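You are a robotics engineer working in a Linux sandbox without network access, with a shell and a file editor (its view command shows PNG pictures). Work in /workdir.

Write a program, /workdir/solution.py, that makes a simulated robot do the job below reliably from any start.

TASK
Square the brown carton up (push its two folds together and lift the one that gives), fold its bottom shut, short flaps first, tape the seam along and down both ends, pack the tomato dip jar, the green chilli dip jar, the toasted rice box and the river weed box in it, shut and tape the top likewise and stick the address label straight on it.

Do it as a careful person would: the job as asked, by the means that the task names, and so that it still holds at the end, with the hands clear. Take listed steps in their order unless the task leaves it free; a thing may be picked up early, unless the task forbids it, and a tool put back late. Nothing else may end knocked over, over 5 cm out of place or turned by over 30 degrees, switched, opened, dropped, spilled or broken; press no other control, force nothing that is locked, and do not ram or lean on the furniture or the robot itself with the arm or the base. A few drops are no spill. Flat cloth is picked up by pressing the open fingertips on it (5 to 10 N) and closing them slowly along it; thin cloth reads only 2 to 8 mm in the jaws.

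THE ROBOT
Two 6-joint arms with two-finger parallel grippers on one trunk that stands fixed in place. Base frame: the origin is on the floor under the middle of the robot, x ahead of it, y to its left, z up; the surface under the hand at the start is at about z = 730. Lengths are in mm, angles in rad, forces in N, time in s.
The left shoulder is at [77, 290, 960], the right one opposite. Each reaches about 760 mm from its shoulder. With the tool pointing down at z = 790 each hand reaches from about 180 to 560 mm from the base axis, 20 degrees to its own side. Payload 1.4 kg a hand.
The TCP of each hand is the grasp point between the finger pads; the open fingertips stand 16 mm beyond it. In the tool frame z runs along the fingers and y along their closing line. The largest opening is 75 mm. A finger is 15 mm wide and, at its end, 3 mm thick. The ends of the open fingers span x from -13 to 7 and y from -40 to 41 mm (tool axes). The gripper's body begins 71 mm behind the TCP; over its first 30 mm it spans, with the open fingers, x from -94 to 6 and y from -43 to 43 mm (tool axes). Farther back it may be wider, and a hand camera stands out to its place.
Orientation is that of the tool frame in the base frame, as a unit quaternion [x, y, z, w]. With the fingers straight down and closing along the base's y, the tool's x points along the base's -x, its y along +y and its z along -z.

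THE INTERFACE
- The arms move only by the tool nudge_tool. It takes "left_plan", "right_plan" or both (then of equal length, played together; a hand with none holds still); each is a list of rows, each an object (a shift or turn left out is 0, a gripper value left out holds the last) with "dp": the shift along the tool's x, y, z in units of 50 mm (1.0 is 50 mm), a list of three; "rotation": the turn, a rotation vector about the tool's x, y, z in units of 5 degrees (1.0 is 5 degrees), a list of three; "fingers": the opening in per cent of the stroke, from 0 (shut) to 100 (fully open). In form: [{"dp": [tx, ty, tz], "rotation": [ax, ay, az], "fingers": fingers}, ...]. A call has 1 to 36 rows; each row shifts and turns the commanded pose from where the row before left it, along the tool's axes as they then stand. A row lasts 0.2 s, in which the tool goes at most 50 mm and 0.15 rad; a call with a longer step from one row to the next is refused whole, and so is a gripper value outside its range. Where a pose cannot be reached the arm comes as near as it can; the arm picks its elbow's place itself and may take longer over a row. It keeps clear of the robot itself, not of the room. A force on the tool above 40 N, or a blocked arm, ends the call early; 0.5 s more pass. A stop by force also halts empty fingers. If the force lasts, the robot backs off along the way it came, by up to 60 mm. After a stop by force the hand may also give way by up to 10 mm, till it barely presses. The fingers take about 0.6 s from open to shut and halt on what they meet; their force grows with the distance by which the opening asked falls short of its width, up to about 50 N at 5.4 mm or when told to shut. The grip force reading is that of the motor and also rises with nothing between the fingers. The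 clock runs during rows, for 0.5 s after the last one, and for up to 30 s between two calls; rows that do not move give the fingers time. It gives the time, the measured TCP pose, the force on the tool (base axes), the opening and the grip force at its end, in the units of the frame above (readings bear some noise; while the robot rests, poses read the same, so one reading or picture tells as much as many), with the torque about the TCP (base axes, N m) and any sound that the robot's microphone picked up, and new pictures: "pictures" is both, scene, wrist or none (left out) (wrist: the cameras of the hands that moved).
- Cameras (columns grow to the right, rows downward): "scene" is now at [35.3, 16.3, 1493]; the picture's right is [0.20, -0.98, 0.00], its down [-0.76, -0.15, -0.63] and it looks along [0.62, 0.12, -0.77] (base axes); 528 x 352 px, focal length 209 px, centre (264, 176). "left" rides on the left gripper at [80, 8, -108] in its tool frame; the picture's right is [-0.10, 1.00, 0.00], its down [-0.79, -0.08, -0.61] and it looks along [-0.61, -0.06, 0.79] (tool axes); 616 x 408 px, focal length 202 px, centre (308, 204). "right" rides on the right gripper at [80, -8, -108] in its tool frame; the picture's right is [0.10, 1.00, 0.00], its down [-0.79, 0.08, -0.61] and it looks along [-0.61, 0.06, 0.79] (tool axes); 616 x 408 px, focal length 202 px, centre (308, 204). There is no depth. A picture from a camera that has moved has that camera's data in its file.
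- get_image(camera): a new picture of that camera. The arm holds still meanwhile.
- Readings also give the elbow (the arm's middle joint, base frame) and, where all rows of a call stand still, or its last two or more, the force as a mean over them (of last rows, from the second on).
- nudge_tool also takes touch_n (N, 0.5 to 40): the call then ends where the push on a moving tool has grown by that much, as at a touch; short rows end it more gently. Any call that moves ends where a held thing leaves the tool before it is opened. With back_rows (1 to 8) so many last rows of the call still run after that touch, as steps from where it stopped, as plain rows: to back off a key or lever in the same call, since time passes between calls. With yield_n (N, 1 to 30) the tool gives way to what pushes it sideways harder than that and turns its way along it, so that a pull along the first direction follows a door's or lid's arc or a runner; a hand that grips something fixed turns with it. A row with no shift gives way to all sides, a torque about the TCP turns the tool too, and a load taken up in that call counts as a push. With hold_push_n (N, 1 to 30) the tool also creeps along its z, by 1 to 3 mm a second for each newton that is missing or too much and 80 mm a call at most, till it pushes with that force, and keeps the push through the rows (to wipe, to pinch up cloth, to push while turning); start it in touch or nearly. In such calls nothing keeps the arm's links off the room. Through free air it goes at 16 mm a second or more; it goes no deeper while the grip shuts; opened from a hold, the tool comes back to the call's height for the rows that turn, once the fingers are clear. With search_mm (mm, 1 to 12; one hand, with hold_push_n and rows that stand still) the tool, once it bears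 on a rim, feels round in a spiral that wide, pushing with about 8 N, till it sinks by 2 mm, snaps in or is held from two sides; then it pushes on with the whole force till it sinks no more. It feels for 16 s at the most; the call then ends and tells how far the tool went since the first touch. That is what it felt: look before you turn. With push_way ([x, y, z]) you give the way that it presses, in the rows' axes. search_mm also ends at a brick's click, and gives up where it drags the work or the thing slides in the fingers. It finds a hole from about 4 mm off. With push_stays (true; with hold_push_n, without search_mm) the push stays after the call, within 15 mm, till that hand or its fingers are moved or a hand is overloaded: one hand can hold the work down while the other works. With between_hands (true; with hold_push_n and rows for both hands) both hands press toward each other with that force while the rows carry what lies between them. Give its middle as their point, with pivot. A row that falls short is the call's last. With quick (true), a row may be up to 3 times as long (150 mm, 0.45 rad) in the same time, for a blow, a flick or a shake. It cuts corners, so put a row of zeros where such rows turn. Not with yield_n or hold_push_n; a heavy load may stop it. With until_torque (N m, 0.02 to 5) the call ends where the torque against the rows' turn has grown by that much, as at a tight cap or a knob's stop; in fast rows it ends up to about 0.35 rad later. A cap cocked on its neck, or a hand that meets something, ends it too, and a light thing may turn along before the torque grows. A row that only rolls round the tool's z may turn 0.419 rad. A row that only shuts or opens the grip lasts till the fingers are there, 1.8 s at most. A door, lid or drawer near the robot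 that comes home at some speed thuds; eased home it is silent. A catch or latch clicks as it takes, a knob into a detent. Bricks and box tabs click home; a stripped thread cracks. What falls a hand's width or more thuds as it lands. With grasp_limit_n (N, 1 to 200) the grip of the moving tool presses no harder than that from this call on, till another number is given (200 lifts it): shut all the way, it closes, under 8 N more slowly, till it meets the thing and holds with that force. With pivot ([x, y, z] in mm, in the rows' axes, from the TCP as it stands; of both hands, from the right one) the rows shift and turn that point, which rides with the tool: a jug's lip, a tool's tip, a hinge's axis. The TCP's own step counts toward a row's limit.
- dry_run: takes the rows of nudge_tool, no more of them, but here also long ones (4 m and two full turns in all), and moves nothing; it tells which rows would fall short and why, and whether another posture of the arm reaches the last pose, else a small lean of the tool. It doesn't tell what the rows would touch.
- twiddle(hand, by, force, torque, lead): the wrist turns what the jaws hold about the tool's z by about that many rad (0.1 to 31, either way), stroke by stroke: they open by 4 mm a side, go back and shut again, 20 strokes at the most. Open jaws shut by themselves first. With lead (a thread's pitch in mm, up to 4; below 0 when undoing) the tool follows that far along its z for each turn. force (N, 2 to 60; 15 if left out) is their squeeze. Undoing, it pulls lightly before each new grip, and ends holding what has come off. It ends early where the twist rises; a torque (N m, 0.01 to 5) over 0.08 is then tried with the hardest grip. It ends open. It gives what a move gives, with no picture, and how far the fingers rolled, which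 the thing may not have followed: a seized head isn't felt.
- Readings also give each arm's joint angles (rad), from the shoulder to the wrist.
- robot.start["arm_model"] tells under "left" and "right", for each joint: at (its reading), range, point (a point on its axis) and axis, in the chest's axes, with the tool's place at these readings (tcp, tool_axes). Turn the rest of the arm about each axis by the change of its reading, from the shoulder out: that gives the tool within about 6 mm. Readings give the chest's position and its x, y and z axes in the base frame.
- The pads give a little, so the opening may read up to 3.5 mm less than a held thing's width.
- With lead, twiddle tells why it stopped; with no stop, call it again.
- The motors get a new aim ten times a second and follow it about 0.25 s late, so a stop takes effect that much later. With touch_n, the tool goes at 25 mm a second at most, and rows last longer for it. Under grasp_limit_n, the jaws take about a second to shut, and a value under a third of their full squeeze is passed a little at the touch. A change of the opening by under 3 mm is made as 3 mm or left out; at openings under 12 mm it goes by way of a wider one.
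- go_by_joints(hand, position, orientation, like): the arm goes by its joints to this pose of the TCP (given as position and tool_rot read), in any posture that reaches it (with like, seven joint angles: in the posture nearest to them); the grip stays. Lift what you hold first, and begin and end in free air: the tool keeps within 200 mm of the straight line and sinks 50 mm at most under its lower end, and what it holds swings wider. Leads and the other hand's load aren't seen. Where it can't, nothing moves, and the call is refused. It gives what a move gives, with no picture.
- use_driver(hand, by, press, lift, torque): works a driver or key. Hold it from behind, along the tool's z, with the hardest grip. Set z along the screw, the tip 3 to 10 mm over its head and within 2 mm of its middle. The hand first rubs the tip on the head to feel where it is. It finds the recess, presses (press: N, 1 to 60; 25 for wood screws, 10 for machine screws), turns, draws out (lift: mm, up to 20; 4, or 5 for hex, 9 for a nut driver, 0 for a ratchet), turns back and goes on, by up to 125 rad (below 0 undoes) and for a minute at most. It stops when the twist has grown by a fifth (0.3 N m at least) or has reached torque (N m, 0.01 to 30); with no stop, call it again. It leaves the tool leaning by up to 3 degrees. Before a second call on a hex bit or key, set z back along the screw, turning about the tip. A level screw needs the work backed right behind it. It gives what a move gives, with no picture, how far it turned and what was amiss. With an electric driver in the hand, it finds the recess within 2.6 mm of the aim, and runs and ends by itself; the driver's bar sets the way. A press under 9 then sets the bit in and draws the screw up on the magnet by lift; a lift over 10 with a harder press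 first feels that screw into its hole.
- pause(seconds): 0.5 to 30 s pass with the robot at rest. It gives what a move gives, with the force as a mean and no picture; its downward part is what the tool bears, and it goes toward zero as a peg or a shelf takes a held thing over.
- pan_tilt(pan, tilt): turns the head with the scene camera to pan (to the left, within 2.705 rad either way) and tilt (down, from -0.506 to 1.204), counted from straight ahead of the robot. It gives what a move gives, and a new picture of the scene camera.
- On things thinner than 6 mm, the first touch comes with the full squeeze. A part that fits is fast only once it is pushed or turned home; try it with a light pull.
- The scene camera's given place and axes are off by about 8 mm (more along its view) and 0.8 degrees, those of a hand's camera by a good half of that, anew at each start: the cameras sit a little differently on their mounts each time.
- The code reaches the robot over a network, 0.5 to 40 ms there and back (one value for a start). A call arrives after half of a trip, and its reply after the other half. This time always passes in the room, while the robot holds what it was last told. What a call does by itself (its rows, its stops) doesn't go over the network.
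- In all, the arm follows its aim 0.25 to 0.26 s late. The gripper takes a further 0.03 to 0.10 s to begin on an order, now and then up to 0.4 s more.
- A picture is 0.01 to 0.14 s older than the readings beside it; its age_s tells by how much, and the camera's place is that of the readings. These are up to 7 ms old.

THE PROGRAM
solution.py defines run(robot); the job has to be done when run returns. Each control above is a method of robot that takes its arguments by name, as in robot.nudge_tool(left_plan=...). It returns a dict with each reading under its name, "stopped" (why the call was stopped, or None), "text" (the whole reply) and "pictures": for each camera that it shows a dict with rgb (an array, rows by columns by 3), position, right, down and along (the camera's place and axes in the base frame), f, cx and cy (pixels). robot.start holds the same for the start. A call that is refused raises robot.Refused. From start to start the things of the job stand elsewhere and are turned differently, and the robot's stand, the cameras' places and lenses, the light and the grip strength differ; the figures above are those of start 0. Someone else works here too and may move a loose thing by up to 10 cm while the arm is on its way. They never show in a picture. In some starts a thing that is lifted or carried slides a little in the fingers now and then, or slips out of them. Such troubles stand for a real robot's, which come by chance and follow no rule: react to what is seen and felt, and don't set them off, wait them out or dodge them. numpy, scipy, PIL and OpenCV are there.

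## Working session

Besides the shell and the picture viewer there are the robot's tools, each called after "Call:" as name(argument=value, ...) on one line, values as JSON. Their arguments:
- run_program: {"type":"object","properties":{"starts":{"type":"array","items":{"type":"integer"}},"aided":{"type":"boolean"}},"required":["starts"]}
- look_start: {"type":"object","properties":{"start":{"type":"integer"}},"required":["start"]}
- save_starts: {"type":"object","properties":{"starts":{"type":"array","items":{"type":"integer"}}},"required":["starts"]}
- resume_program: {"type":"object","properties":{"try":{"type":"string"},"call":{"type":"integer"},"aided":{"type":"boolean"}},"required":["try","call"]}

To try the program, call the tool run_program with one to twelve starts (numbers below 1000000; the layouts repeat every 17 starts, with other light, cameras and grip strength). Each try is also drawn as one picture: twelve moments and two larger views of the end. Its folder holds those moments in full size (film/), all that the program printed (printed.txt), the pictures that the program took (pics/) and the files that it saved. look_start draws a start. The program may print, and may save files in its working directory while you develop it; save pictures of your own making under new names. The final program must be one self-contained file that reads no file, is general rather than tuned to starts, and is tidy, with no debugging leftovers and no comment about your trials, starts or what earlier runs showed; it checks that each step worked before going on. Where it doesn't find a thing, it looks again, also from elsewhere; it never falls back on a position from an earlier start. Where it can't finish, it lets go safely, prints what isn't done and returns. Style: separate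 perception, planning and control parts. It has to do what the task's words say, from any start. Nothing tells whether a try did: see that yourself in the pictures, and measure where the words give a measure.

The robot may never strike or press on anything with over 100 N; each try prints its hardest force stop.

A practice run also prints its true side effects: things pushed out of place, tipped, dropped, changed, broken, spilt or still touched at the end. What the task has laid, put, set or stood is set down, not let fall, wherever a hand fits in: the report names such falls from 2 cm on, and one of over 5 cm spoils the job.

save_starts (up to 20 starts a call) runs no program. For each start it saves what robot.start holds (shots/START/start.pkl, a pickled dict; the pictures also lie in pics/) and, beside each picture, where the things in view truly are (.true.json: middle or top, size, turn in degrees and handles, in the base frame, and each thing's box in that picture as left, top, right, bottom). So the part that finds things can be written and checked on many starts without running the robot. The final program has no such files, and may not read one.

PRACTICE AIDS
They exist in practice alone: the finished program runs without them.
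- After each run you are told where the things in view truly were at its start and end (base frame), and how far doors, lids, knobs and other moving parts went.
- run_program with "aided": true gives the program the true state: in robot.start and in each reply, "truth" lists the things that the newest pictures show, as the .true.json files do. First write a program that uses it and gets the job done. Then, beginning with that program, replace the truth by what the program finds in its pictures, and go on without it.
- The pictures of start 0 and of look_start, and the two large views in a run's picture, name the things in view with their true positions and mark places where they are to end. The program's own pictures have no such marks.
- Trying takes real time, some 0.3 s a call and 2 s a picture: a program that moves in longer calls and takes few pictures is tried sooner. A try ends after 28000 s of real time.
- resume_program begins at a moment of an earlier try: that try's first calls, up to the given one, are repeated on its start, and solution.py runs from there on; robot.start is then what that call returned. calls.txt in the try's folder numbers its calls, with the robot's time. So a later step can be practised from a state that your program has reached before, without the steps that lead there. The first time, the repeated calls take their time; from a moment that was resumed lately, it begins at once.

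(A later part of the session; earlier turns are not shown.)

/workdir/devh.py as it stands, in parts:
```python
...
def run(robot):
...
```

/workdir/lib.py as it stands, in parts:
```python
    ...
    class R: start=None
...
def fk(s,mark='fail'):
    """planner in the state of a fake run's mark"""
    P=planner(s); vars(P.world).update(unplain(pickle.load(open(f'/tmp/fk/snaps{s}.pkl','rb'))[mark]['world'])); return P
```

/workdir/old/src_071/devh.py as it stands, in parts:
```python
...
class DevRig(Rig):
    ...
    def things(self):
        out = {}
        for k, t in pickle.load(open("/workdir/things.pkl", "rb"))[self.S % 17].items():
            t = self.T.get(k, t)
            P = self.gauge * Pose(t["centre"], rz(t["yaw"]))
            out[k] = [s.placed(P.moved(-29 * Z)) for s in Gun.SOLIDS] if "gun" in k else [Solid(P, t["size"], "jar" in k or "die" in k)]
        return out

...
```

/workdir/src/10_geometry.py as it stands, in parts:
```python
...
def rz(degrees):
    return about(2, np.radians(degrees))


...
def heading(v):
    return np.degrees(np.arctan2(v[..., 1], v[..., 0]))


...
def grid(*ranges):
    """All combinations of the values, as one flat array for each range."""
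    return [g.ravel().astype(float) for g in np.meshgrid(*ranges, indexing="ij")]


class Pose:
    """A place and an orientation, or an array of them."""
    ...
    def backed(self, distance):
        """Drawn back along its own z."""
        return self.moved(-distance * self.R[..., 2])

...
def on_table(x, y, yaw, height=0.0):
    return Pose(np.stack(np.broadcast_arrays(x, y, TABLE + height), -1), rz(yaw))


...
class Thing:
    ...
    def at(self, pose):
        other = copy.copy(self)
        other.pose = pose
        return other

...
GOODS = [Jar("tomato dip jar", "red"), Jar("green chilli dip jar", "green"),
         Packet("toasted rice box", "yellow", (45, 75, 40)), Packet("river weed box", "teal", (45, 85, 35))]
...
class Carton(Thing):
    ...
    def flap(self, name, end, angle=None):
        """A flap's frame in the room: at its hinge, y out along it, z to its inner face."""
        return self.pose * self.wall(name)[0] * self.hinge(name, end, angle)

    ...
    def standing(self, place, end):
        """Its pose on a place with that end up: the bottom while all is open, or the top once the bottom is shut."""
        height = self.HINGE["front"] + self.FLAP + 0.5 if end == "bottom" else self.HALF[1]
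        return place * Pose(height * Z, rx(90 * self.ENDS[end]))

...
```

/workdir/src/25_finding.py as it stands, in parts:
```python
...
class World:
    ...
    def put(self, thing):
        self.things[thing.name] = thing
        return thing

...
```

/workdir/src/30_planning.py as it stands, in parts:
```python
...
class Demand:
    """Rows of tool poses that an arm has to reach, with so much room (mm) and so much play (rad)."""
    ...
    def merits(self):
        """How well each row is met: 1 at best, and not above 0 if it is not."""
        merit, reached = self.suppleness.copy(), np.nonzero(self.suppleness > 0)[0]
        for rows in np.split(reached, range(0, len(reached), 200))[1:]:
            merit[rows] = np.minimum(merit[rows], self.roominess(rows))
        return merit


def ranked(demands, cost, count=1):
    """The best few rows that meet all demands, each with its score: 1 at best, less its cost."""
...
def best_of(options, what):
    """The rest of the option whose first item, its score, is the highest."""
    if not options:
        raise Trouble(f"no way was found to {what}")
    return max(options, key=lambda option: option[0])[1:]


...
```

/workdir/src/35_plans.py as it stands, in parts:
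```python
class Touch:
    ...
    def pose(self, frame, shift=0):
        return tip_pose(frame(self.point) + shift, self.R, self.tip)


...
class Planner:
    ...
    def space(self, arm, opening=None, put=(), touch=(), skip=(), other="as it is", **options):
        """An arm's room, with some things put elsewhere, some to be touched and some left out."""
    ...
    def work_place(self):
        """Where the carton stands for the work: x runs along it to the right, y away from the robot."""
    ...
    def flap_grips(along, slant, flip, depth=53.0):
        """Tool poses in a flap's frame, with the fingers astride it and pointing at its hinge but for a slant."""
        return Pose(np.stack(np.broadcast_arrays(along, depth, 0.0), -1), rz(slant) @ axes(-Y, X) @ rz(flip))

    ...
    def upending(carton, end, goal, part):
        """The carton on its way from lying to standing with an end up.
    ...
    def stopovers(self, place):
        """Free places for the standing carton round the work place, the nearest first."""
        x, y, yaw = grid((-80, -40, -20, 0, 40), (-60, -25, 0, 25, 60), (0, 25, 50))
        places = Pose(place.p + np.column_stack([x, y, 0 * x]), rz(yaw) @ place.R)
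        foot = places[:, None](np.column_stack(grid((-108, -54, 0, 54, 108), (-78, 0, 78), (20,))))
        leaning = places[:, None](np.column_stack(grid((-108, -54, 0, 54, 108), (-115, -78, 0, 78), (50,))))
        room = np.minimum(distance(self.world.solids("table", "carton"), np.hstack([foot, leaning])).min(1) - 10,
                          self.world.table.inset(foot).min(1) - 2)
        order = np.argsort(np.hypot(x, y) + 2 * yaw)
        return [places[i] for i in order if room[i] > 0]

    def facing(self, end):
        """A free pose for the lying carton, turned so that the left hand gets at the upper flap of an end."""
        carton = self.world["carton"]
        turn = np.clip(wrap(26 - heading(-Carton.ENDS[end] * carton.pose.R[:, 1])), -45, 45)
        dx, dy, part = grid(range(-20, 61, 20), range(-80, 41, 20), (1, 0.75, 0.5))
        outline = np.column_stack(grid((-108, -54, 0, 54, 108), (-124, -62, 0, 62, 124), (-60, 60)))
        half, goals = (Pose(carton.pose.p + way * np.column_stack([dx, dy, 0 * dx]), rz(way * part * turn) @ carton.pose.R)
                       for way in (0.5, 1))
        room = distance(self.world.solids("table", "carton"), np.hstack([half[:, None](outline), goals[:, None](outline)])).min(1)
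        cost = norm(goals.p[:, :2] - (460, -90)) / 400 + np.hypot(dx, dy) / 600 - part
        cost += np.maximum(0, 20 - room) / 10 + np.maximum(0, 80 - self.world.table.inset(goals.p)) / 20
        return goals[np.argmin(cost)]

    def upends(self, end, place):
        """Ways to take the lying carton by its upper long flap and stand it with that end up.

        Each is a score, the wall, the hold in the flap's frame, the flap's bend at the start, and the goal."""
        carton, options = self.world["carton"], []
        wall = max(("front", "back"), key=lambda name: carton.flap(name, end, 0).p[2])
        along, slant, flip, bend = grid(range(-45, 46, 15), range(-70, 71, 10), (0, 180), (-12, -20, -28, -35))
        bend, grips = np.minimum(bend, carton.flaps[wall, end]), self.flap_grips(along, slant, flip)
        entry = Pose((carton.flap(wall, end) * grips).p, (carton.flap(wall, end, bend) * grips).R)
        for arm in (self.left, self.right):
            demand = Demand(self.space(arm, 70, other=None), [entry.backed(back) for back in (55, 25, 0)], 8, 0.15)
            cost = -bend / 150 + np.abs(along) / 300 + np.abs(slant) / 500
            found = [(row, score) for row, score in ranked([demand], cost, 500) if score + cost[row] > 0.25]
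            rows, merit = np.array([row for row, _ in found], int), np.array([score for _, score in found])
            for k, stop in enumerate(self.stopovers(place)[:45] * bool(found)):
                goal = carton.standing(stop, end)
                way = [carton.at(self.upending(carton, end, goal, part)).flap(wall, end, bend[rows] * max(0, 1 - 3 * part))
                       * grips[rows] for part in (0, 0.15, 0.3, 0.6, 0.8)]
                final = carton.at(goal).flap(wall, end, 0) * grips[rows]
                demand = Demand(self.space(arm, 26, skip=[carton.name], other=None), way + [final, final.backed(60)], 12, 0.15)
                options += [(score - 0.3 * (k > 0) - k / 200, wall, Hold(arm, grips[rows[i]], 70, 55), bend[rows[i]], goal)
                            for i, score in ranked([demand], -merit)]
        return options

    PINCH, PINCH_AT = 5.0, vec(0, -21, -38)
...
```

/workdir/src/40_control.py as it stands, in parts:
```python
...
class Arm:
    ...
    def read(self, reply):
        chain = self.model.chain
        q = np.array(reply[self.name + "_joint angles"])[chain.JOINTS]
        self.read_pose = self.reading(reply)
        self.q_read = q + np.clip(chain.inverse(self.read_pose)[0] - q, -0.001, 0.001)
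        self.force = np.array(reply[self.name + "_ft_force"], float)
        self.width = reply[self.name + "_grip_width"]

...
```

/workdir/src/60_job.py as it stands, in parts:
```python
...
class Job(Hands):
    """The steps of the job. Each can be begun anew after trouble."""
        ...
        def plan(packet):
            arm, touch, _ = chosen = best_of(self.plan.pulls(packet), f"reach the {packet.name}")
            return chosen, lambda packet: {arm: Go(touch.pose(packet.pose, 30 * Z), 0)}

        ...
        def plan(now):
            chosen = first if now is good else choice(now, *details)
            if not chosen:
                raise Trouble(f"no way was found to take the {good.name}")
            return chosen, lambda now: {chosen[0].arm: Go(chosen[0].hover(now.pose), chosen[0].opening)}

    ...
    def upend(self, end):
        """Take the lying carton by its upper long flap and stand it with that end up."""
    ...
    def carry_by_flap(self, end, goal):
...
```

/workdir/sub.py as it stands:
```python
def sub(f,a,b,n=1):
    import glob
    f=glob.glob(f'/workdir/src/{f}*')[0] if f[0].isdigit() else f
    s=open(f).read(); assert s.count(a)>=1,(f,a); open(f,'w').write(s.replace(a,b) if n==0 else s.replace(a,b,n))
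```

```bash
cd /workdir && cat src/60_job.py
```

```text
# ======================================================================
# The job
# ======================================================================

class Job(Hands):
    """The steps of the job. Each can be begun anew after trouble."""
    ATTEMPTS = 5

    def __init__(self, rig):
        super().__init__(rig)
        self.place = self.pitches = self.gun_home = self.slope = None
        self.attempt = 0

    @property
    def carton(self):
        return self.world["carton"]

    def survey(self):
        """Find everything, and calibrate the arms and the cameras on it."""
        self.world.put(Thing("surroundings", [block((100, 900), (-900, 900), (0, 90)),
                                              block((690, 900), (-900, 900), (0, 400))]))
        self.park(self.left, self.right)
        first, views = self.eyes.find_table(), []
        if "carton" not in self.world.things:
            self.seek(Carton())
        for arm in (self.right, self.left):
            postures = self.plan.lookouts(arm, Planner.flat_frame(self.carton.pose).p, 11, (250, 400), 50)
            while postures:
                q = postures.pop(int(np.argmin([np.abs(q - arm.q_goal).max() for q in postures])))
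                try:
                    self.go(arm, q, 0)
                except Trouble:
                    continue
                views.append(self.rig.look(arm.name))
            self.park(arm)
        if not self.eyes.calibrate(first, views):
            raise Trouble("the cameras could not be calibrated")
        view = self.rig.look("scene")
        for kind in (Gun(), Label(), *GOODS):
            if kind.name not in self.world.things:
                self.seek(kind)
            elif not self.eyes.fit([view], self.world[kind.name], leeway(2, 2), 8):
                self.locate(self.world[kind.name])
        self.place = self.plan.work_place()

    def seek(self, kind):
        """Look all over the table, with both hands' cameras, for a thing that has not been seen yet."""
        for arm, side in ((self.left, 1), (self.right, -1)):
            for q in self.plan.lookouts(arm, self.world.table.pose((-100, 200 * side, 0)), 3, (280, 420), 50):
                self.go(arm, q)
                if self.eyes.discover(self.rig.look(arm.name), kind):
                    return self.park(arm)
            self.park(arm)
        raise Trouble(f"the {kind.name} was not found")

    # ---------------------------------------------------------------- making room

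    def clear(self, rooms, better_not=()):
        """Take the goods out of some rooms, if possible to places outside further ones too. Tells whether all are out."""
        self.eyes.refresh()
        for _ in range(10):
            inside = [good for good in self.world.goods() if good.gap(rooms) < 0]
            if not (any(self.carry(good, self.plan.move_away, rooms, better_not) for good in inside)
                    or any(self.get_at(good, rooms) for good in inside)):
                return not inside
        return False

    def clear_work_place(self):
        rooms = self.plan.work_room(self.place)
        if not (self.clear(rooms) or self.clear(rooms[:1], rooms)):
            raise Trouble("the work place could not be cleared")

    def get_at(self, good, rooms):
        """Make it easier to take a good: take a neighbour away, or pull it nearer. Tells whether there was a way."""
        def plan(packet):
            arm, touch, _ = chosen = best_of(self.plan.pulls(packet), f"reach the {packet.name}")
            return chosen, lambda packet: {arm: Go(touch.pose(packet.pose, 30 * Z), 0)}

        around = [*rooms, Solid(good.pose, (190, 190, 400), True)]
        for other in sorted(self.world.goods(), key=lambda other: norm(other.pose.p - good.pose.p))[1:]:
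            if other.gap(around[-1:]) < 0 and self.carry(other, self.plan.move_away, around):
                return True
        if isinstance(good, Jar) or not self.plan.pulls(good):
            return False
        packet, (arm, touch, goal) = self.approach(good.name, plan)
        self.drag(packet.pose, goal, {arm: touch}, 3.5)
        return bool(self.locate(packet.at(goal), arm))

    def fetch(self, good, choice, *details):
        """Pick a good up with the hold that a choice gives for it. Returns its hand and its goal, or None if there is no choice."""
        def plan(now):
            chosen = first if now is good else choice(now, *details)
            if not chosen:
                raise Trouble(f"no way was found to take the {good.name}")
            return chosen, lambda now: {chosen[0].arm: Go(chosen[0].hover(now.pose), chosen[0].opening)}

        first = choice(good, *details)
        if not first:
            return None
        seen, (hold, goal) = self.approach(good.name, plan)
        self.pick(seen, hold)
        return hold.arm, goal

    def carry(self, good, choice, *details):
        """Put a good elsewhere on the table. Tells whether the choice gave a way to do so."""
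        fetched = self.fetch(good, choice, *details)
        return fetched and self.locate(self.set_down(*fetched), fetched[0])

    def make_room(self):
        """Drag the flat carton to where both hands can square it, with the goods out of their way."""
        def here():
            return Planner.flat_frame(self.carton.pose)

        def squaring_room(frame):
            return [solid.placed(frame) for solid in self.plan.squaring_room()]

        work_room, far_room = self.plan.work_room(self.place), self.plan.far_room(self.place)
        self.locate(self.carton)
        for _ in range(3):
            if self.plan.fold_pitches(here()):
                far = any(good.gap(far_room) < 0 for good in self.world.goods())
                return far and self.clear(far_room + squaring_room(here()), work_room)
            goal, haste = self.plan.squaring_place()
            if not self.clear(Planner.swept_room(here(), goal, haste) + squaring_room(goal), work_room):
                raise Trouble("no room could be made for squaring the carton")
            for _ in range(6):
                if self.plan.fold_pitches(here()) or np.all(np.less(here().gap(goal), (4, 0.03))):
                    break
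                self.drag_carton(goal, haste)
        raise Trouble("the flat carton could not be brought to a place where it can be squared")

    def drag_carton(self, goal, haste):
        def plan(carton):
            start = Planner.flat_frame(carton.pose)
            length, angle = start.gap(goal)
            end = slide(start, goal, np.minimum(1, min(0.65 / (angle + 1e-3), 1 / haste if length > 40 else 1)), haste)
            touches = self.plan.carton_drag(start, end)
            return (touches, end), lambda carton: {
                arm: Go(touch.pose(Planner.flat_frame(carton.pose), 30 * Z), 0) for arm, touch in touches.items()}
        carton, (touches, end) = self.approach("carton", plan)
        self.drag(Planner.flat_frame(carton.pose), end, touches, 4.0)
        self.locate(carton.at(end * Planner.flat_frame(carton.pose).inverse() * carton.pose), self.left, self.right)

    # ---------------------------------------------------------------- squaring and standing

    def square_up(self):
        if self.carton.shear < 15:
            self.make_room()
            self.open_up()
        if self.carton.shear < 80:
            self.overbend()

    def take_folds(self, fold, height):
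        """Bring a fingertip of each hand against its fold; a function of the shear tells where the right one is."""
        def folds(carton):
            return Folds(Planner.flat_frame(carton.pose), (self.left, self.right), self.pitches, height)

        def plan(carton):
            self.pitches = self.plan.fold_pitches(Planner.flat_frame(carton.pose)) or self.pitches
            return None, lambda carton: folds(carton).legs((-192, 18), fold(carton.shear) + (13, 22))

        carton, _ = self.approach("carton", plan, spread=Carton.LOOSE if self.carton.shear > 8 else leeway(10, 6))
        hands, place = folds(carton), fold(carton.shear)
        self.move_all(hands.legs((-192, -1), place + (13, 0), -1.5 * Z, -1.5 * Z), speed=30)
        (_, low), (_, high) = hands.tips()
        self.move_all(hands.legs((-179, low), (place[0], high), 1.5 * (X - Z), -1.5 * (X + Z)), speed=30)
        return hands

    def open_up(self):
        """Push the flat carton's folds together and lift the right one."""
        def push(rise, force):
            """Have the right fold where it is when its wall has risen by that angle."""
            place = fold + Carton.WIDTH * vec(cos(rise) - 1, sin(rise) - sin(Carton.FLAT))
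            way = unit(vec(foot[0] - place[0], 0, (foot[1] - place[1]) * np.interp(rise, (50, 80), (1, 0))))
            self.bear(hands.legs(foot, place, -force * way[0] * X - Z, force * way), speed=80)

        def gave():
            return fold[0] - foot[0] - norm(np.subtract(*hands.tips())) > 6

        hands = self.take_folds(lambda shear: vec(179, 5), (None, 11.0, 8.5)[self.attempt % 3])
        foot, fold = hands.tips()
        push(Carton.FLAT, 3.5)
        push(7, 10)
        for rise, force in ((8, 13), (14, 13), (22, 12), (30, 10), (36, 9), (43, 8)):
            push(rise, force if gave() else 14 + self.attempt)
        if not gave():
            for rise, force in ((30, 4), (15, 3), (3, 1)):
                push(rise, force)
            raise Trouble("the fold did not give")
        for rise, force in ((55, 7), (70, 5), (85, 3.5), (65, 1.5), (45, 0), (30, 0)):
            push(rise, force)
        self.move_all(hands.legs((-205, 25), (165, 105), 0 * Z, 0 * Z), speed=80)
        self.see_shear(35, 20, 50, Carton.FLAT)
        if self.carton.shear < 15:
            raise Trouble("the carton fell flat again")

    def overbend(self):
        """Bend the walls of the half open carton beyond square, so that they spring back to it.

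        The left hand holds the carton till they stand upright; from there the right one presses it on the table."""
        hands = self.take_folds(Folds.hook, Folds.HOOK)
        foot = hands.tips()[0]
        for shear in np.linspace(self.carton.shear, 88, 4)[1:]:
            self.bear(hands.legs(foot, Folds.hook(shear), 3.5 * X - Z, -3.5 * X - 1.5 * Z), speed=80)
        self.bear(hands.legs(foot, Folds.hook(92), -Z, -2.5 * X - 8 * Z), speed=80)
        self.world.put(self.carton.folded(shear=92))
        self.move(self.left, [hands.leg(-1, place, 0 * Z) for place in Planner.FOLD_WAYS[-1][-2:]])
        self.park(self.left)
        for shear in (105, 120, 133):
            self.bear({self.right: hands.leg(1, Folds.hook(shear), -X - 7 * Z)}, speed=80)
        self.rig.call("pause", seconds=4)
        self.bear({self.right: hands.leg(1, Folds.hook(125) + (0, 3), 0 * Z)}, speed=80)
        self.move(self.right, [hands.leg(1, Folds.hook(shear) + (0, 140 - shear)) for shear in (115, 90)], speed=60)
        self.see_shear(90, 70, 50)
        if self.carton.shear < 80:
            raise Trouble("the carton did not stay square")

    def see_shear(self, *shears):
        """Take the hands away and see how far the carton stays open, the likeliest shear being named first."""
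        self.world.put(self.carton.folded(shear=shears[0]))
        self.park(self.left, self.right)
        self.eyes.find_among([self.carton.folded(shear=shear) for shear in shears])
        self.locate(self.carton, self.left, spread=Carton.LOOSE)

    def set_up(self, end):
        """Stand the carton at the work place with an end up."""
        for _ in range(6):
            upward = self.carton.pose.R[2, 1] * Carton.ENDS[end]
            if upward > 0.7:
                self.clear_work_place()
                return self.bring_to_place(end)
            if upward < -0.7:
                self.tip_over()
            elif self.plan.upends(end, self.place):
                self.upend(end)
            else:
                self.carry_by_flap(end, self.plan.facing(end))
        raise Trouble(f"the carton does not stand with its {end} up")

    def upend(self, end):
        """Take the lying carton by its upper long flap and stand it with that end up."""
        def entry(carton, wall, hold, bend):
            return Pose((carton.flap(wall, end) * hold.pose).p, (carton.flap(wall, end, bend) * hold.pose).R)

        def plan(carton):
            wall, hold, bend, _ = chosen = best_of(self.plan.upends(end, self.place), "stand the carton up")
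            return chosen, lambda carton: {hold.arm: Go(entry(carton, wall, hold, bend).backed(hold.way_in), hold.opening)}

        carton, (wall, hold, bend, goal) = self.approach("carton", plan, spread=Carton.LOOSE)
        arm = hold.arm
        self.move(arm, entry(carton, wall, hold, bend), speed=80)
        self.move(arm, Go((carton.flap(wall, end, bend) * hold.pose).moved(8 * Z), 30), speed=60)
        self.grip_card(hold)
        self.move(arm, [carton.at(Planner.upending(carton, end, goal, part)).flap(wall, end, bend * max(0, 1 - 3 * part))
                        * hold.pose for part in np.linspace(0.1, 0.9, 9)], speed=120)
        self.stand(carton.at(goal).folded({(wall, end): 0}), wall, end, hold)

    def tip_over(self):
        """Lay the upturned carton on its far wall."""
        self.lead_pinched(Planner.PINCH_AT, self.plan.tipping, hanging=(2, 3, 4))

    def lead_pinched(self, at, way, hanging=()):
        """Lead the carton between a fingertip of each hand through the poses that a way gives for it."""
        def legs(frame, gap=0, force=0, lift=0):
            ways = {arm: -np.sign(touch.point[0]) * frame.R[:, 0] for arm, touch in touches.items()}
            return {arm: Go(touch.pose(frame, -gap * ways[arm]), 0, force * ways[arm] + lift * Z, touch.tip)
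                    for arm, touch in touches.items()}

        def plan(carton):
            touches.update(self.plan.pinch(at, way(carton)))
            return None, lambda carton: legs(carton.pose, 30)

        touches, force = {}, Planner.PINCH
        carton, _ = self.approach("carton", plan, spread=Carton.LOOSE)
        frames = way(carton)
        self.move_all(legs(carton.pose), speed=50)
        self.bear(legs(carton.pose, 0, force))
        for i in range(1, len(frames.p)):
            self.move_all(legs(frames[i], 0, force, Carton.WEIGHT / 2 * (i in hanging)), speed=40, rest=3 * (i in hanging))
        self.bear(legs(frames[-1]))
        self.move_all(legs(frames[-1], 35), speed=80)
        self.locate(self.world.put(carton.at(frames[-1].moved(3 * Z * bool(hanging)))), spread=Carton.LOOSE)

    def stand(self, carton, wall, end, hold):
        """Lower the carton, held by a flap, to where it is to stand, and let it go."""
        self.world.put(carton)
        self.move(hold.arm, carton.flap(wall, end) * hold.pose, speed=50)
        self.rig.settle(hold.arm, within=2.5, tries=2)
        self.release(Hold(hold.arm, hold.pose, 30, 60))
        self.locate(carton, hold.arm, spread=Carton.LOOSE)

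    def bring_to_place(self, end, slack=1.0):
        """Take the standing carton to the work place, unless it is there but for some slack."""
        goal = self.carton.standing(self.place, end)
        for _ in range(4):
            if np.all(np.less(self.carton.pose.gap(goal), slack * vec(14, 0.1))):
                return
            self.clear_work_place()
            if self.world.packed or min(self.carton.flaps[wall, end] for wall in Carton.long_walls(end)) > 20:
                self.lead_pinched(20 * Carton.ENDS[end] * Y, lambda carton: carton.pose.towards(goal, np.linspace(0, 1, 3)))
            else:
                self.carry_by_flap(end, goal)
        raise Trouble("the carton could not be brought to the work place")

    def keep_in_place(self, end):
        """Bring the carton back if it has strayed far, or at all after trouble."""
        self.bring_to_place(end, 1.0 if self.attempt else 2.0)

    def carry_by_flap(self, end, goal):
        def plan(carton):
            wall, hold = chosen = self.plan.shift(end, goal)
            return chosen, lambda carton: {hold.arm: Go(hold.hover(carton.flap(wall, end)), hold.opening)}

        carton, (wall, hold) = self.approach("carton", plan, spread=Carton.LOOSE)
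        self.move(hold.arm, carton.flap(wall, end) * hold.pose, speed=80)
        self.grip_card(hold)
        self.move(hold.arm, [(carton.at(carton.pose.towards(goal, part)).flap(wall, end) * hold.pose).moved(22 * Z)
                             for part in np.linspace(0, 1, 4)], speed=100)
        self.stand(carton.at(goal), wall, end, hold)
```

```bash
cd /workdir && cat mk.sh mkall.sh && cat lib.py | head -120 && grep -h "plan\|find carton\|==" /tmp/fk/log15.txt | head -30
```

```text
cat src/*.py devh.py x.py > solution.py && python fake.py "$@"
export OMP_NUM_THREADS=1 OPENBLAS_NUM_THREADS=1
cat src/*.py devh.py x.py > solution.py
(python fake.py 0 2 4 6 8 10 12 14 16 > /tmp/f1.txt 2>&1 &  python fake.py 1 3 5 7 9 11 13 15 > /tmp/f2.txt 2>&1; wait)
sort -n /tmp/f1.txt /tmp/f2.txt | cut -c1-150
import glob,pickle,sys,time,json,warnings
warnings.filterwarnings('ignore')
exec(''.join(open(f).read() for f in sorted(glob.glob('/workdir/src/*.py')))+open('/workdir/devh.py').read())
def views(run):
    out=[]
    f=open(glob.glob(f'/workdir/runs/{run}*/views.pkl')[0],'rb'); ds=[]
    while f.peek(1):
        d=pickle.load(f); ds+=d if isinstance(d,list) else [d]
    for d in ds:
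        v=object.__new__(View); v.screens=[]; vars(v).update(unplain(d)); v.cache={}; out.append(v)
    return out
def job(run,mark):
    """a Job in the state of a run's mark, without a robot"""
    global RESUME
    RESUME=(glob.glob(f'/workdir/runs/{run}*')[0].split('/')[-1],mark)
    class R: start=None
    return DevJob(R())
def rect(v,F,xr,yr,z=0,sc=3,g=20):
    """picture of view v on plane z of frame F; x right, y up"""
    xs=np.arange(xr[0],xr[1],1/sc); ys=np.arange(yr[1],yr[0],-1/sc)
    P=np.stack([*np.meshgrid(xs,ys),np.full((len(ys),len(xs)),z)],-1)
    uv=(v.project(F(P))[0]-.5).astype(np.float32)
    im=cv2.remap(np.ascontiguousarray(v.rgb[...,::-1]),uv[...,0],uv[...,1],cv2.INTER_CUBIC)
    if not g: return im
    ov=im.copy()
    for x in range(int(np.ceil(xr[0]/g))*g,int(xr[1]),g):
        u=int((x-xr[0])*sc); cv2.line(ov,(u,0),(u,im.shape[0]),(0,255,255),1); cv2.putText(im,str(x),(u+1,10),0,.35,(255,0,0))
    for y in range(int(np.ceil(yr[0]/g))*g,int(yr[1]),g):
        u=int((yr[1]-y)*sc); cv2.line(ov,(0,u),(im.shape[1],u),(0,255,255),1); cv2.putText(im,str(y),(0,u-1),0,.35,(255,0,0))
    return cv2.addWeighted(ov,.25,im,.75,0)
def draw(f,i=0,sc=2,pad=15):
    s=f.sightings[i]; im=cv2.resize(s.view.rgb[...,::-1],None,fx=sc,fy=sc,interpolation=cv2.INTER_CUBIC)
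    for p,g,fo,t in zip(s.pixels,s.good,s.found,s.pixels+s.shifts[:,None]*s.normals):
        cv2.circle(im,tuple(((p*sc-.5)*4).astype(int).tolist()),4,(0,255,255) if g else (0,0,255) if fo else (255,0,0),-1,cv2.LINE_AA,2)
    if not len(s.pixels): return im
    lo=np.maximum(s.pixels.min(0)-pad,0)*sc; hi=(s.pixels.max(0)+pad)*sc
    return im[int(lo[1]):int(hi[1]),int(lo[0]):int(hi[0])]
def sheet(ims,cols,w,h,out='/workdir/pics/a.png'):
    o=[]
    for im in ims:
        k=min(w/im.shape[1],h/im.shape[0]); im=cv2.resize(np.ascontiguousarray(im),None,fx=k,fy=k,interpolation=cv2.INTER_AREA if k<1 else cv2.INTER_CUBIC)[:h,:w]; c=np.zeros((h,w,3),np.uint8); c[:im.shape[0],:im.shape[1]]=im; o.append(c)
    o+=[o[0]*0]*(-len(o)%cols); cv2.imwrite(out,np.vstack([np.hstack(o[i:i+cols]) for i in range(0,len(o),cols)]))
def world(s):
    w=World(); vars(w).update(unplain(pickle.load(open('/workdir/worlds.pkl','rb'))[s])); return w
def planner(s):
    st=pickle.load(open(f'/workdir/shots/{s}/start.pkl','rb')); L,R=Arm('left',st),Arm('right',st); ARMS.update(left=L,right=R)
    for a in (L,R): a.q_goal=a.model.inverse(Planner.PARKS[a.name])[0]
    return LabellingPlanner(world(s),L,R)
def topmap(w,extra=(),title='',k=.3,pts=()):
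    def px(p): return np.stack([(380-p[...,1])*k,(860-p[...,0])*k],-1).astype(np.int32)
    im=np.full((int(760*k),int(1060*k),3),255,np.uint8)
    def poly(P,col,t=1): cv2.polylines(im,[cv2.convexHull(px(P))],True,col,t,cv2.LINE_AA)
    cv2.fillConvexPoly(im,cv2.convexHull(px(w.table.pose(np.c_[Solid.CORNERS[:,:2]*w.table.half,np.zeros(8)]))),(215,240,215))
    f,sp=w.table.leaflet; cv2.line(im,*[tuple(px(f((0,y,0))).tolist()) for y in(-sp/2,sp/2)],(0,0,0),2)
    for so in extra: poly(so.vertices(),(230,170,170))
    for n,t in w.things.items():
        if n in('table','surroundings'): continue
        col=(0,0,255) if 'tomato' in n else (0,160,0) if 'chilli' in n else (0,190,220) if 'rice' in n else (160,160,0) if 'weed' in n else (30,90,160) if n=='carton' else (100,100,100)
        for so in t.solids(): poly(so.vertices(),col,2 if t.name in [g.name for g in GOODS] else 1)
    for p in pts: cv2.circle(im,tuple(px(p).tolist()),1,(255,0,255),-1)
    for y in(300,-300): cv2.circle(im,tuple(px(vec(110,y)).tolist()),4,(0,0,0),-1)
    cv2.putText(im,str(title),(5,18),0,.6,(0,0,0),2); cv2.rectangle(im,(0,0),(im.shape[1]-1,im.shape[0]-1),(0,0,0)); return im
def fk(s,mark='fail'):
    """planner in the state of a fake run's mark"""
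    P=planner(s); vars(P.world).update(unplain(pickle.load(open(f'/tmp/fk/snaps{s}.pkl','rb'))[mark]['world'])); return P
[4] plan work_place 0.0s <[ 485. -130.  730.] x[ 64. -77.   0.] z[  0.   0. 100.]>
[4] == survey
[4] plan fold_pitches 0.0s None
[4] plan squaring_place 1.5s <[ 410. -100.  730.] x[-24. -97.   0.] z[  0.   0. 100.]> 1.0
[4] plan move_away 0.7s Hold(left <[ 0.  0. 62.] x[-100.    0.    0.] z[   0.    0. -100.]> 75) <[293. 170. 730.] x[97. 23.  0.] z[ -0.   0. 100.]>
[15] plan move_away 0.9s Hold(left <[ 0.  0. 36.] x[  0. 100.   0.] z[   0.    0. -100.]> 75) <[473. 215. 730.] x[ -3. 100.   0.] z[ -0.  -0. 100.]>
[26] plan fold_pitches 0.0s None
[26] plan carton_drag 0.2s Touch([-105.  -40.    8.] z[   0.    0. -100.] x[-50. -87.   0.]) Touch([70. 40.  8.] z[   0.    0. -100.] x[ 44. -90.   0.])
[38] plan fold_pitches 0.0s 0.0 0.0
[38] plan fold_pitches 0.0s 0.0 0.0
[38] plan fold_pitches 0.0s 0.0 0.0
[64] plan fold_pitches 0.0s 0.0 0.0
[84] == square
[84] plan facing 0.0s <[448. -87. 811.] x[ 44. -90.  -0.] z[  0.  -0. 100.]>
[84] !! up1 Trouble('no way was found to carry the carton') set_up:2877 carry_by_flap:2954 approach:2556 plan:2951 wrapped:3529 shift:1693 best_of:1325
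```

```bash
cd /workdir && cat > /tmp/s.py <<'E'
exec(open('lib.py').read())
P=fk(15); w=P.world
c=w['carton']; print(c.pose, c.shear, c.flaps)
for n in [g.name for g in GOODS]: w.things.pop(n)
place=P.work_place()
import itertools
for yaw in (-111,-104,-97,-90,-83,-76,-69):
    rows=[]
    for x in (395,425,455,485,515):
        r=''
        for y in (-70,-100,-130,-160,-190,-220,-250):
            F=on_table(x,y,yaw)
            w.put(c.at(Pose(F(-75*X)*(1,1,0)+c.pose.p*(0,0,1),F.R)))
            # only the entry part
            o=P.upends('bottom',place) if False else None
            carton=w['carton']; end='bottom'
            wall = max(("front", "back"), key=lambda name: carton.flap(name, end, 0).p[2])
            along, slant, flip, bend = grid(range(-45, 46, 15), range(-70, 71, 10), (0, 180), (-12, -20, -28, -35))
            bend, grips = np.minimum(bend, carton.flaps[wall, end]), P.flap_grips(along, slant, flip)
            entry = Pose((carton.flap(wall, end) * grips).p, (carton.flap(wall, end, bend) * grips).R)
            n=[]
            for arm in (P.left,P.right):
                d=Demand(P.space(arm, 70, other=None), [entry.backed(back) for back in (55, 25, 0)], 8, 0.15)
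                n.append(int((d.merits()>0.25).sum()))
            r+=' %3d/%-3d'%tuple(n)
        print(yaw,x,r)
E
time python - < /tmp/s.py
```

```text
<__main__.Pose object at 0x7fc640a13890> 90 {('front', 'bottom'): 0.0, ('front', 'top'): 0.0, ('right', 'bottom'): 0.0, ('right', 'top'): 0.0, ('back', 'bottom'): 0.0, ('back', 'top'): 0.0, ('left', 'bottom'): 0.0, ('left', 'top'): 0.0}
-111 395   22/67   29/71   36/72   45/72   59/68   88/65  128/60 
-111 425   41/92   55/92   74/89   99/90  144/86  188/86  235/83 
-111 455   50/115  80/120 121/115 178/114 230/109 284/102 305/93 
-111 485   87/125 135/128 201/127 256/125 308/118 332/110 327/100
-111 515  172/139 217/140 276/137 327/135 351/129 344/122 336/111
-104 395   25/55   29/57   34/57   39/55   42/52   49/46   66/42 
-104 425   55/90   66/90   79/89   95/82  115/77  140/68  163/58 
-104 455   63/118  81/116 106/114 135/109 179/101 221/88  237/73 
-104 485   87/136 123/133 165/127 217/119 264/108 285/93  282/80 
-104 515  137/145 191/147 234/140 282/131 308/117 304/100 291/87 
-97 395   24/38   26/38   31/38   32/39   34/36   35/33   37/28 
-97 425   65/92   74/86   83/79   86/69   93/57  102/46  114/37 
-97 455   78/103  91/98  104/94  117/87  132/80  150/65  156/46 
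-97 485  105/137 124/130 149/117 181/100 216/86  230/70  222/55 
-97 515  128/154 160/141 201/125 236/108 259/93  255/77  237/61 
-90 395   14/14   14/13   14/11   14/8    14/5    14/3    13/2  
-90 425   63/63   68/57   71/50   72/45   71/37   73/28   77/17 
-90 455   91/96  100/83  105/72  110/61  112/49  120/35  123/21 
-90 485  120/126 136/109 148/93  160/76  169/59  179/43  172/27 
-90 515  133/141 156/119 174/100 193/83  200/66  199/49  185/33 
-83 395   12/0    11/0    11/0    10/0     8/0     3/0     1/0  
-83 425   58/46   55/41   55/37   53/30   48/20   48/11   42/6  
-83 455   94/78   98/68   99/55  103/41  104/28  109/15  106/7  
-83 485  126/88  123/72  123/57  128/45  132/31  133/19  124/10 
-83 515  140/115 150/94  151/74  157/56  157/38  152/24  141/13 
-76 395    7/0     7/0     5/0     3/0     0/0     0/0     0/0  
-76 425   45/16   41/12   37/7    34/5    29/2    25/1    18/0  
-76 455   86/53   90/44   89/32   87/21   85/10   81/5    75/1  
-76 485  108/65  112/50  105/37  108/23  112/13  105/6    94/2  
-76 515  133/90  135/64  134/44  134/27  132/16  120/7   109/5  
-69 395    3/0     3/0     2/0     0/0     0/0     0/0     0/0  
-69 425   29/2    26/2    22/0    17/0    13/0     8/0     3/0  
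-69 455   78/29   73/18   70/10   65/6    64/2    56/0    46/0  
-69 485   95/43   96/29   98/16   95/8    93/4    82/2    72/2  
-69 515  118/54  118/35  117/19  115/11  112/6    95/5    81/6  
real	0m24.978s
user	0m25.110s
sys	0m0.036s
```

```bash
cd /workdir && cat > /tmp/s.py <<'E'
exec(open('lib.py').read())
for s in (15,2):
    P=fk(s); w=P.world
    carton=w['carton']; end='bottom'; place=P.work_place(); self=P
    print(s,carton.pose.p.round(), heading(carton.pose.R[:,0]), place.p, heading(place.R[:,0]), len(P.stopovers(place)))
    wall = max(("front", "back"), key=lambda name: carton.flap(name, end, 0).p[2])
    along, slant, flip, bend = grid(range(-45, 46, 15), range(-70, 71, 10), (0, 180), (-12, -20, -28, -35))
    bend, grips = np.minimum(bend, carton.flaps[wall, end]), self.flap_grips(along, slant, flip)
    entry = Pose((carton.flap(wall, end) * grips).p, (carton.flap(wall, end, bend) * grips).R)
    for arm in (self.left, self.right):
        demand = Demand(self.space(arm, 70, other=None), [entry.backed(back) for back in (55, 25, 0)], 8, 0.15)
        cost = -bend / 150 + np.abs(along) / 300 + np.abs(slant) / 500
        found = [(row, score) for row, score in ranked([demand], cost, 500) if score + cost[row] > 0.25]
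        rows, merit = np.array([row for row, _ in found], int), np.array([score for _, score in found])
        print(arm.name,len(found), sorted(set(zip(slant[rows],flip[rows]))))
        for yaw in (-75,-50,-25,0,25,50,75):
          r=''
          for dx,dy in ((0,0),(-40,0),(-80,0),(0,60),(-40,60),(-80,60),(-40,120),(-80,120),(0,-60),(-40,-60),(40,0)):
            stop=Pose(place.p+(dx,dy,0),rz(yaw)@place.R)
            goal = carton.standing(stop, end)
            way = [carton.at(self.upending(carton, end, goal, part)).flap(wall, end, bend[rows] * max(0, 1 - 3 * part))
                   * grips[rows] for part in (0, 0.15, 0.3, 0.6, 0.8)]
            final = carton.at(goal).flap(wall, end, 0) * grips[rows]
            demand = Demand(self.space(arm, 26, skip=[carton.name], other=None), way + [final, final.backed(60)], 12, 0.15)
            r+=' %5.2f'%max(-1,demand.merits().max())
          print(yaw,r)
E
time python - < /tmp/s.py
```

```text
15 [428. -27. 811.] -104.0 [ 485. -130.  730.] -50.0 69
left 52 [(np.float64(-30.0), np.float64(180.0)), (np.float64(-20.0), np.float64(180.0)), (np.float64(-10.0), np.float64(180.0)), (np.float64(0.0), np.float64(180.0)), (np.float64(10.0), np.float64(180.0)), (np.float64(20.0), np.float64(180.0))]
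-75  -1.00 -1.00 -1.00 -1.00 -1.00 -1.00 -1.00 -1.00 -1.00 -1.00 -1.00
-50  -1.00 -1.00 -1.00 -1.00 -1.00 -1.00 -1.00 -1.00 -1.00 -1.00 -1.00
-25  -1.00 -1.00 -1.00 -1.00 -1.00 -1.00 -1.00 -1.00 -1.00 -1.00 -1.00
0  -1.00 -1.00 -1.00 -1.00 -1.00 -1.00 -1.00 -1.00 -1.00 -1.00 -1.00
25  -1.00 -1.00 -1.00 -1.00 -1.00 -1.00 -1.00 -1.00 -1.00 -1.00 -1.00
50  -1.00 -1.00 -1.00 -1.00 -1.00 -1.00 -1.00 -1.00 -1.00 -1.00 -1.00
75  -1.00 -1.00 -1.00 -1.00 -1.00 -1.00 -1.00 -1.00 -1.00 -1.00 -1.00
right 75 [(np.float64(-30.0), np.float64(0.0)), (np.float64(-20.0), np.float64(0.0)), (np.float64(-10.0), np.float64(0.0)), (np.float64(0.0), np.float64(0.0)), (np.float64(10.0), np.float64(0.0))]
-75   1.00  1.00  1.00  1.00  1.00  1.00  1.00  1.00  1.00  1.00 -0.66
-50  -1.00 -0.05  1.00 -1.00 -0.49  1.00 -1.00  1.00 -1.00 -0.47 -1.00
-25  -1.00 -1.00 -1.00 -1.00 -1.00 -1.00 -1.00 -1.00 -1.00 -1.00 -1.00
0  -1.00 -1.00 -1.00 -1.00 -1.00 -1.00 -1.00 -1.00 -1.00 -1.00 -1.00
25  -1.00 -1.00 -1.00 -1.00 -1.00 -1.00 -1.00 -1.00 -1.00 -1.00 -1.00
50  -1.00 -1.00 -1.00 -1.00 -1.00 -1.00 -1.00 -1.00 -1.00 -1.00 -1.00
75  -1.00 -1.00 -1.00 -1.00 -1.00 -1.00 -1.00 -1.00 -1.00 -1.00 -1.00
2 [428. -57. 811.] -104.0 [ 485. -130.  730.] -50.0 63
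left 59 [(np.float64(-30.0), np.float64(180.0)), (np.float64(-20.0), np.float64(180.0)), (np.float64(-10.0), np.float64(180.0)), (np.float64(0.0), np.float64(180.0)), (np.float64(10.0), np.float64(180.0)), (np.float64(20.0), np.float64(180.0)), (np.float64(30.0), np.float64(180.0))]
-75  -1.00 -1.00 -1.00 -1.00 -1.00 -1.00 -1.00 -1.00 -1.00 -1.00 -1.00
-50  -1.00 -1.00 -1.00 -1.00 -1.00 -1.00 -1.00 -1.00 -1.00 -1.00 -1.00
-25  -1.00 -1.00 -1.00 -1.00 -1.00 -1.00 -1.00 -0.35 -1.00 -1.00 -1.00
0  -1.00 -1.00 -1.00 -1.00 -1.00 -1.00  0.28  1.00 -1.00 -1.00 -1.00
25  -1.00 -1.00 -1.00 -1.00 -1.00 -1.00 -1.00 -1.00 -1.00 -1.00 -1.00
50  -1.00 -1.00 -1.00 -1.00 -1.00 -1.00 -1.00 -1.00 -1.00 -1.00 -1.00
75  -1.00 -1.00 -1.00 -1.00 -1.00 -1.00 -1.00 -1.00 -1.00 -1.00 -1.00
right 71 [(np.float64(-30.0), np.float64(0.0)), (np.float64(-20.0), np.float64(0.0)), (np.float64(-10.0), np.float64(0.0)), (np.float64(0.0), np.float64(0.0)), (np.float64(10.0), np.float64(0.0)), (np.float64(20.0), np.float64(0.0))]
-75   0.76  1.00  1.00 -0.04  1.00  1.00  1.00  1.00  1.00  1.00 -1.00
-50  -1.00 -0.58  1.00 -1.00 -0.84  1.00 -1.00  0.30 -1.00 -0.52 -1.00
-25  -1.00 -1.00 -1.00 -1.00 -1.00 -1.00 -1.00 -1.00 -1.00 -1.00 -1.00
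0  -1.00 -1.00 -0.83 -1.00 -1.00 -1.00 -1.00 -1.00 -1.00 -0.28 -1.00
25  -1.00 -1.00 -1.00 -1.00 -1.00 -0.56 -1.00 -1.00 -1.00 -1.00 -1.00
50  -1.00 -1.00 -1.00 -1.00 -1.00 -1.00 -1.00 -1.00 -1.00 -1.00 -1.00
75  -1.00 -1.00 -1.00 -1.00 -1.00 -1.00 -1.00 -1.00 -1.00 -1.00 -1.00
real	0m1.089s
user	0m1.251s
sys	0m0.039s
```

```bash
cd /workdir && cat > /tmp/e.py <<'E'
from sub import sub
import re
s=open('src/35_plans.py').read()
a=s.index('    def facing(self, end):'); b=s.index('    def upends(self, end, place):')
open('src/35_plans.py','w').write(s[:a]+s[b:])
sub('35','''(-60, -25, 0, 25, 60), (0, 25, 50))''','''(-60, -25, 0, 25, 60), (-70, 0, 25, 50))''')
sub('35','''        order = np.argsort(np.hypot(x, y) + 2 * yaw)
''','''        order = np.argsort(np.hypot(x, y) + np.abs(yaw))
''')
sub('35','''    def upends(self, end, place):
        """Ways to take the lying carton by its upper long flap and stand it with that end up.

        Each is a score, the wall, the hold in the flap's frame, the flap's bend at the start, and the goal."""''','''    def upend(self, end, place):
        """The way to take the lying carton by its upper long flap and stand it with that end up.

        It is the wall, the hold in the flap's frame, the flap's bend at the start, and the goal."""''')
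sub('35','''self.stopovers(place)[:45] * bool(found)''','''self.stopovers(place) * bool(found)''')
sub('35','''                            for i, score in ranked([demand], -merit)]
        return options
''','''                            for i, score in ranked([demand], -merit)]
        return best_of(options, "stand the carton up")
''')
sub('60','''            elif self.plan.upends(end, self.place):
                self.upend(end)
            else:
                self.carry_by_flap(end, self.plan.facing(end))
''','''            else:
                self.upend(end)
''')
sub('60','''best_of(self.plan.upends(end, self.place), "stand the carton up")''','''self.plan.upend(end, self.place)''')
E
python /tmp/e.py; grep -n "upends\|facing" src/*.py devh.py; : > x.py; echo "STOP='up1'" > x.py; time ./mk.sh 2 15 0 7; grep -h "plan upend\|plan shift" /tmp/fk/log{2,15,0,7}.txt | cut -c1-250
```

```text
devh.py:162:                  ("__init__", "other", "space", "lookouts", "press", "picks", "free_spots", "fold_demands", "squaring_room", "work_room", "pick_demand", "carry", "retreat", "stopovers", "tipping", "upends")])
devh.py:167:    log("plan upend", brief(best_of(self.plan.upends(end, self.place), "x"))); _upend(self, end)
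2 5s [94] !! up1 AttributeError("'LabellingPlanner' object has no attribute 'upends'") set_up:2862 _logged_upend:3541
15 4s [84] !! up1 AttributeError("'LabellingPlanner' object has no attribute 'upends'") set_up:2862 _logged_upend:3541
0 3s [62] !! up1 AttributeError("'LabellingPlanner' object has no attribute 'upends'") set_up:2862 _logged_upend:3541
7 5s [85] !! up1 AttributeError("'LabellingPlanner' object has no attribute 'upends'") set_up:2862 _logged_upend:3541
    log("plan upend", brief(best_of(self.plan.upends(end, self.place), "x"))); _upend(self, end)
    log("plan upend", brief(best_of(self.plan.upends(end, self.place), "x"))); _upend(self, end)
    log("plan upend", brief(best_of(self.plan.upends(end, self.place), "x"))); _upend(self, end)
    log("plan upend", brief(best_of(self.plan.upends(end, self.place), "x"))); _upend(self, end)
real	0m17.307s
user	0m21.708s
sys	0m0.832s
```

```bash
cd /workdir && sed -n 150,175p devh.py
```

```text
    if isinstance(r, Stroke): return f"Stroke({brief(r.hold)} {r.last[0][2]})"
    if isinstance(r, dict): return " ".join(brief(v) for v in r.values())
    if isinstance(r, (list, tuple)): return " ".join(brief(v) for v in r)
    return str(r)


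_trace(ClosingPlanner, "crease", "fold", "flap_turn")
_trace(PackingPlanner, "packing", "staging")
_trace(LabellingPlanner, "label_grip", "dab")
_trace(Eyes, "taped_share", "check_grip")
_trace(TapingPlanner, "stroke", "gun_turn", "steadying", "shutting")
_trace(Planner, *[n for n, f in vars(Planner).items() if callable(f) and not isinstance(f, staticmethod) and n not in
                  ("__init__", "other", "space", "lookouts", "press", "picks", "free_spots", "fold_demands", "squaring_room", "work_room", "pick_demand", "carry", "retreat", "stopovers", "tipping", "upends")])


_upend = Job.upend
def _logged_upend(self, end):
    log("plan upend", brief(best_of(self.plan.upends(end, self.place), "x"))); _upend(self, end)
Job.upend = _logged_upend


def run(robot):
    j = DevJob(robot)
    try: main(j)
    except SystemExit:
        print([l for l in LOG if "!!" in l][-1]); j.snaps["fail"] = dict(n=DevRig.n, world=plain(vars(j.world)))
```

```bash
cd /workdir && python - <<'E'
s=open('devh.py').read()
a=s.index('_upend = Job.upend'); b=s.index('def run(robot):')
s=s[:a]+s[b:]
s=s.replace(', "upends")',')')
open('devh.py','w').write(s)
E
time ./mk.sh 2 15 0 7; grep -h "plan upend\|plan shift" /tmp/fk/log{2,15,0,7}.txt | cut -c1-250
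```

```text
2 6s ok calls 115
15 5s ok calls 104
0 4s ok calls 74
7 6s ok calls 97
[94] plan upend 0.3s back Hold(right <[ 0. 53.  0.] x[ 94. -34.   0.] z[-34. -94.   0.]> 70) -28.0 <[ 405. -130.  854.] x[-50. -87.   0.] z[ 87. -50.   0.]>
[103] plan shift 0.0s front Hold(left <[ 0. 53.  0.] x[ 50. -87.   0.] z[-87. -50.   0.]> 40)
[84] plan upend 0.4s back Hold(right <[-15.  53.   0.] x[ 87. -50.   0.] z[-50. -87.   0.]> 70) -35.0 <[ 465. -130.  854.] x[-50. -87.   0.] z[ 87. -50.   0.]>
[93] plan shift 0.0s right Hold(right <[ 0. 53.  0.] x[ 87. -50.   0.] z[-50. -87.   0.]> 40)
[62] plan upend 0.8s back Hold(left <[ 0. 53.  0.] x[-50. -87.   0.] z[ 87. -50.   0.]> 70) -35.0 <[ 485. -130.  854.] x[ 64. -77.   0.] z[77. 64.  0.]>
[85] plan upend 0.4s back Hold(left <[ 0. 53.  0.] x[-64. -77.   0.] z[ 77. -64.   0.]> 70) -35.0 <[ 485. -130.  854.] x[ 64. -77.   0.] z[77. 64.  0.]>
real	0m20.831s
user	0m25.253s
sys	0m0.832s
```

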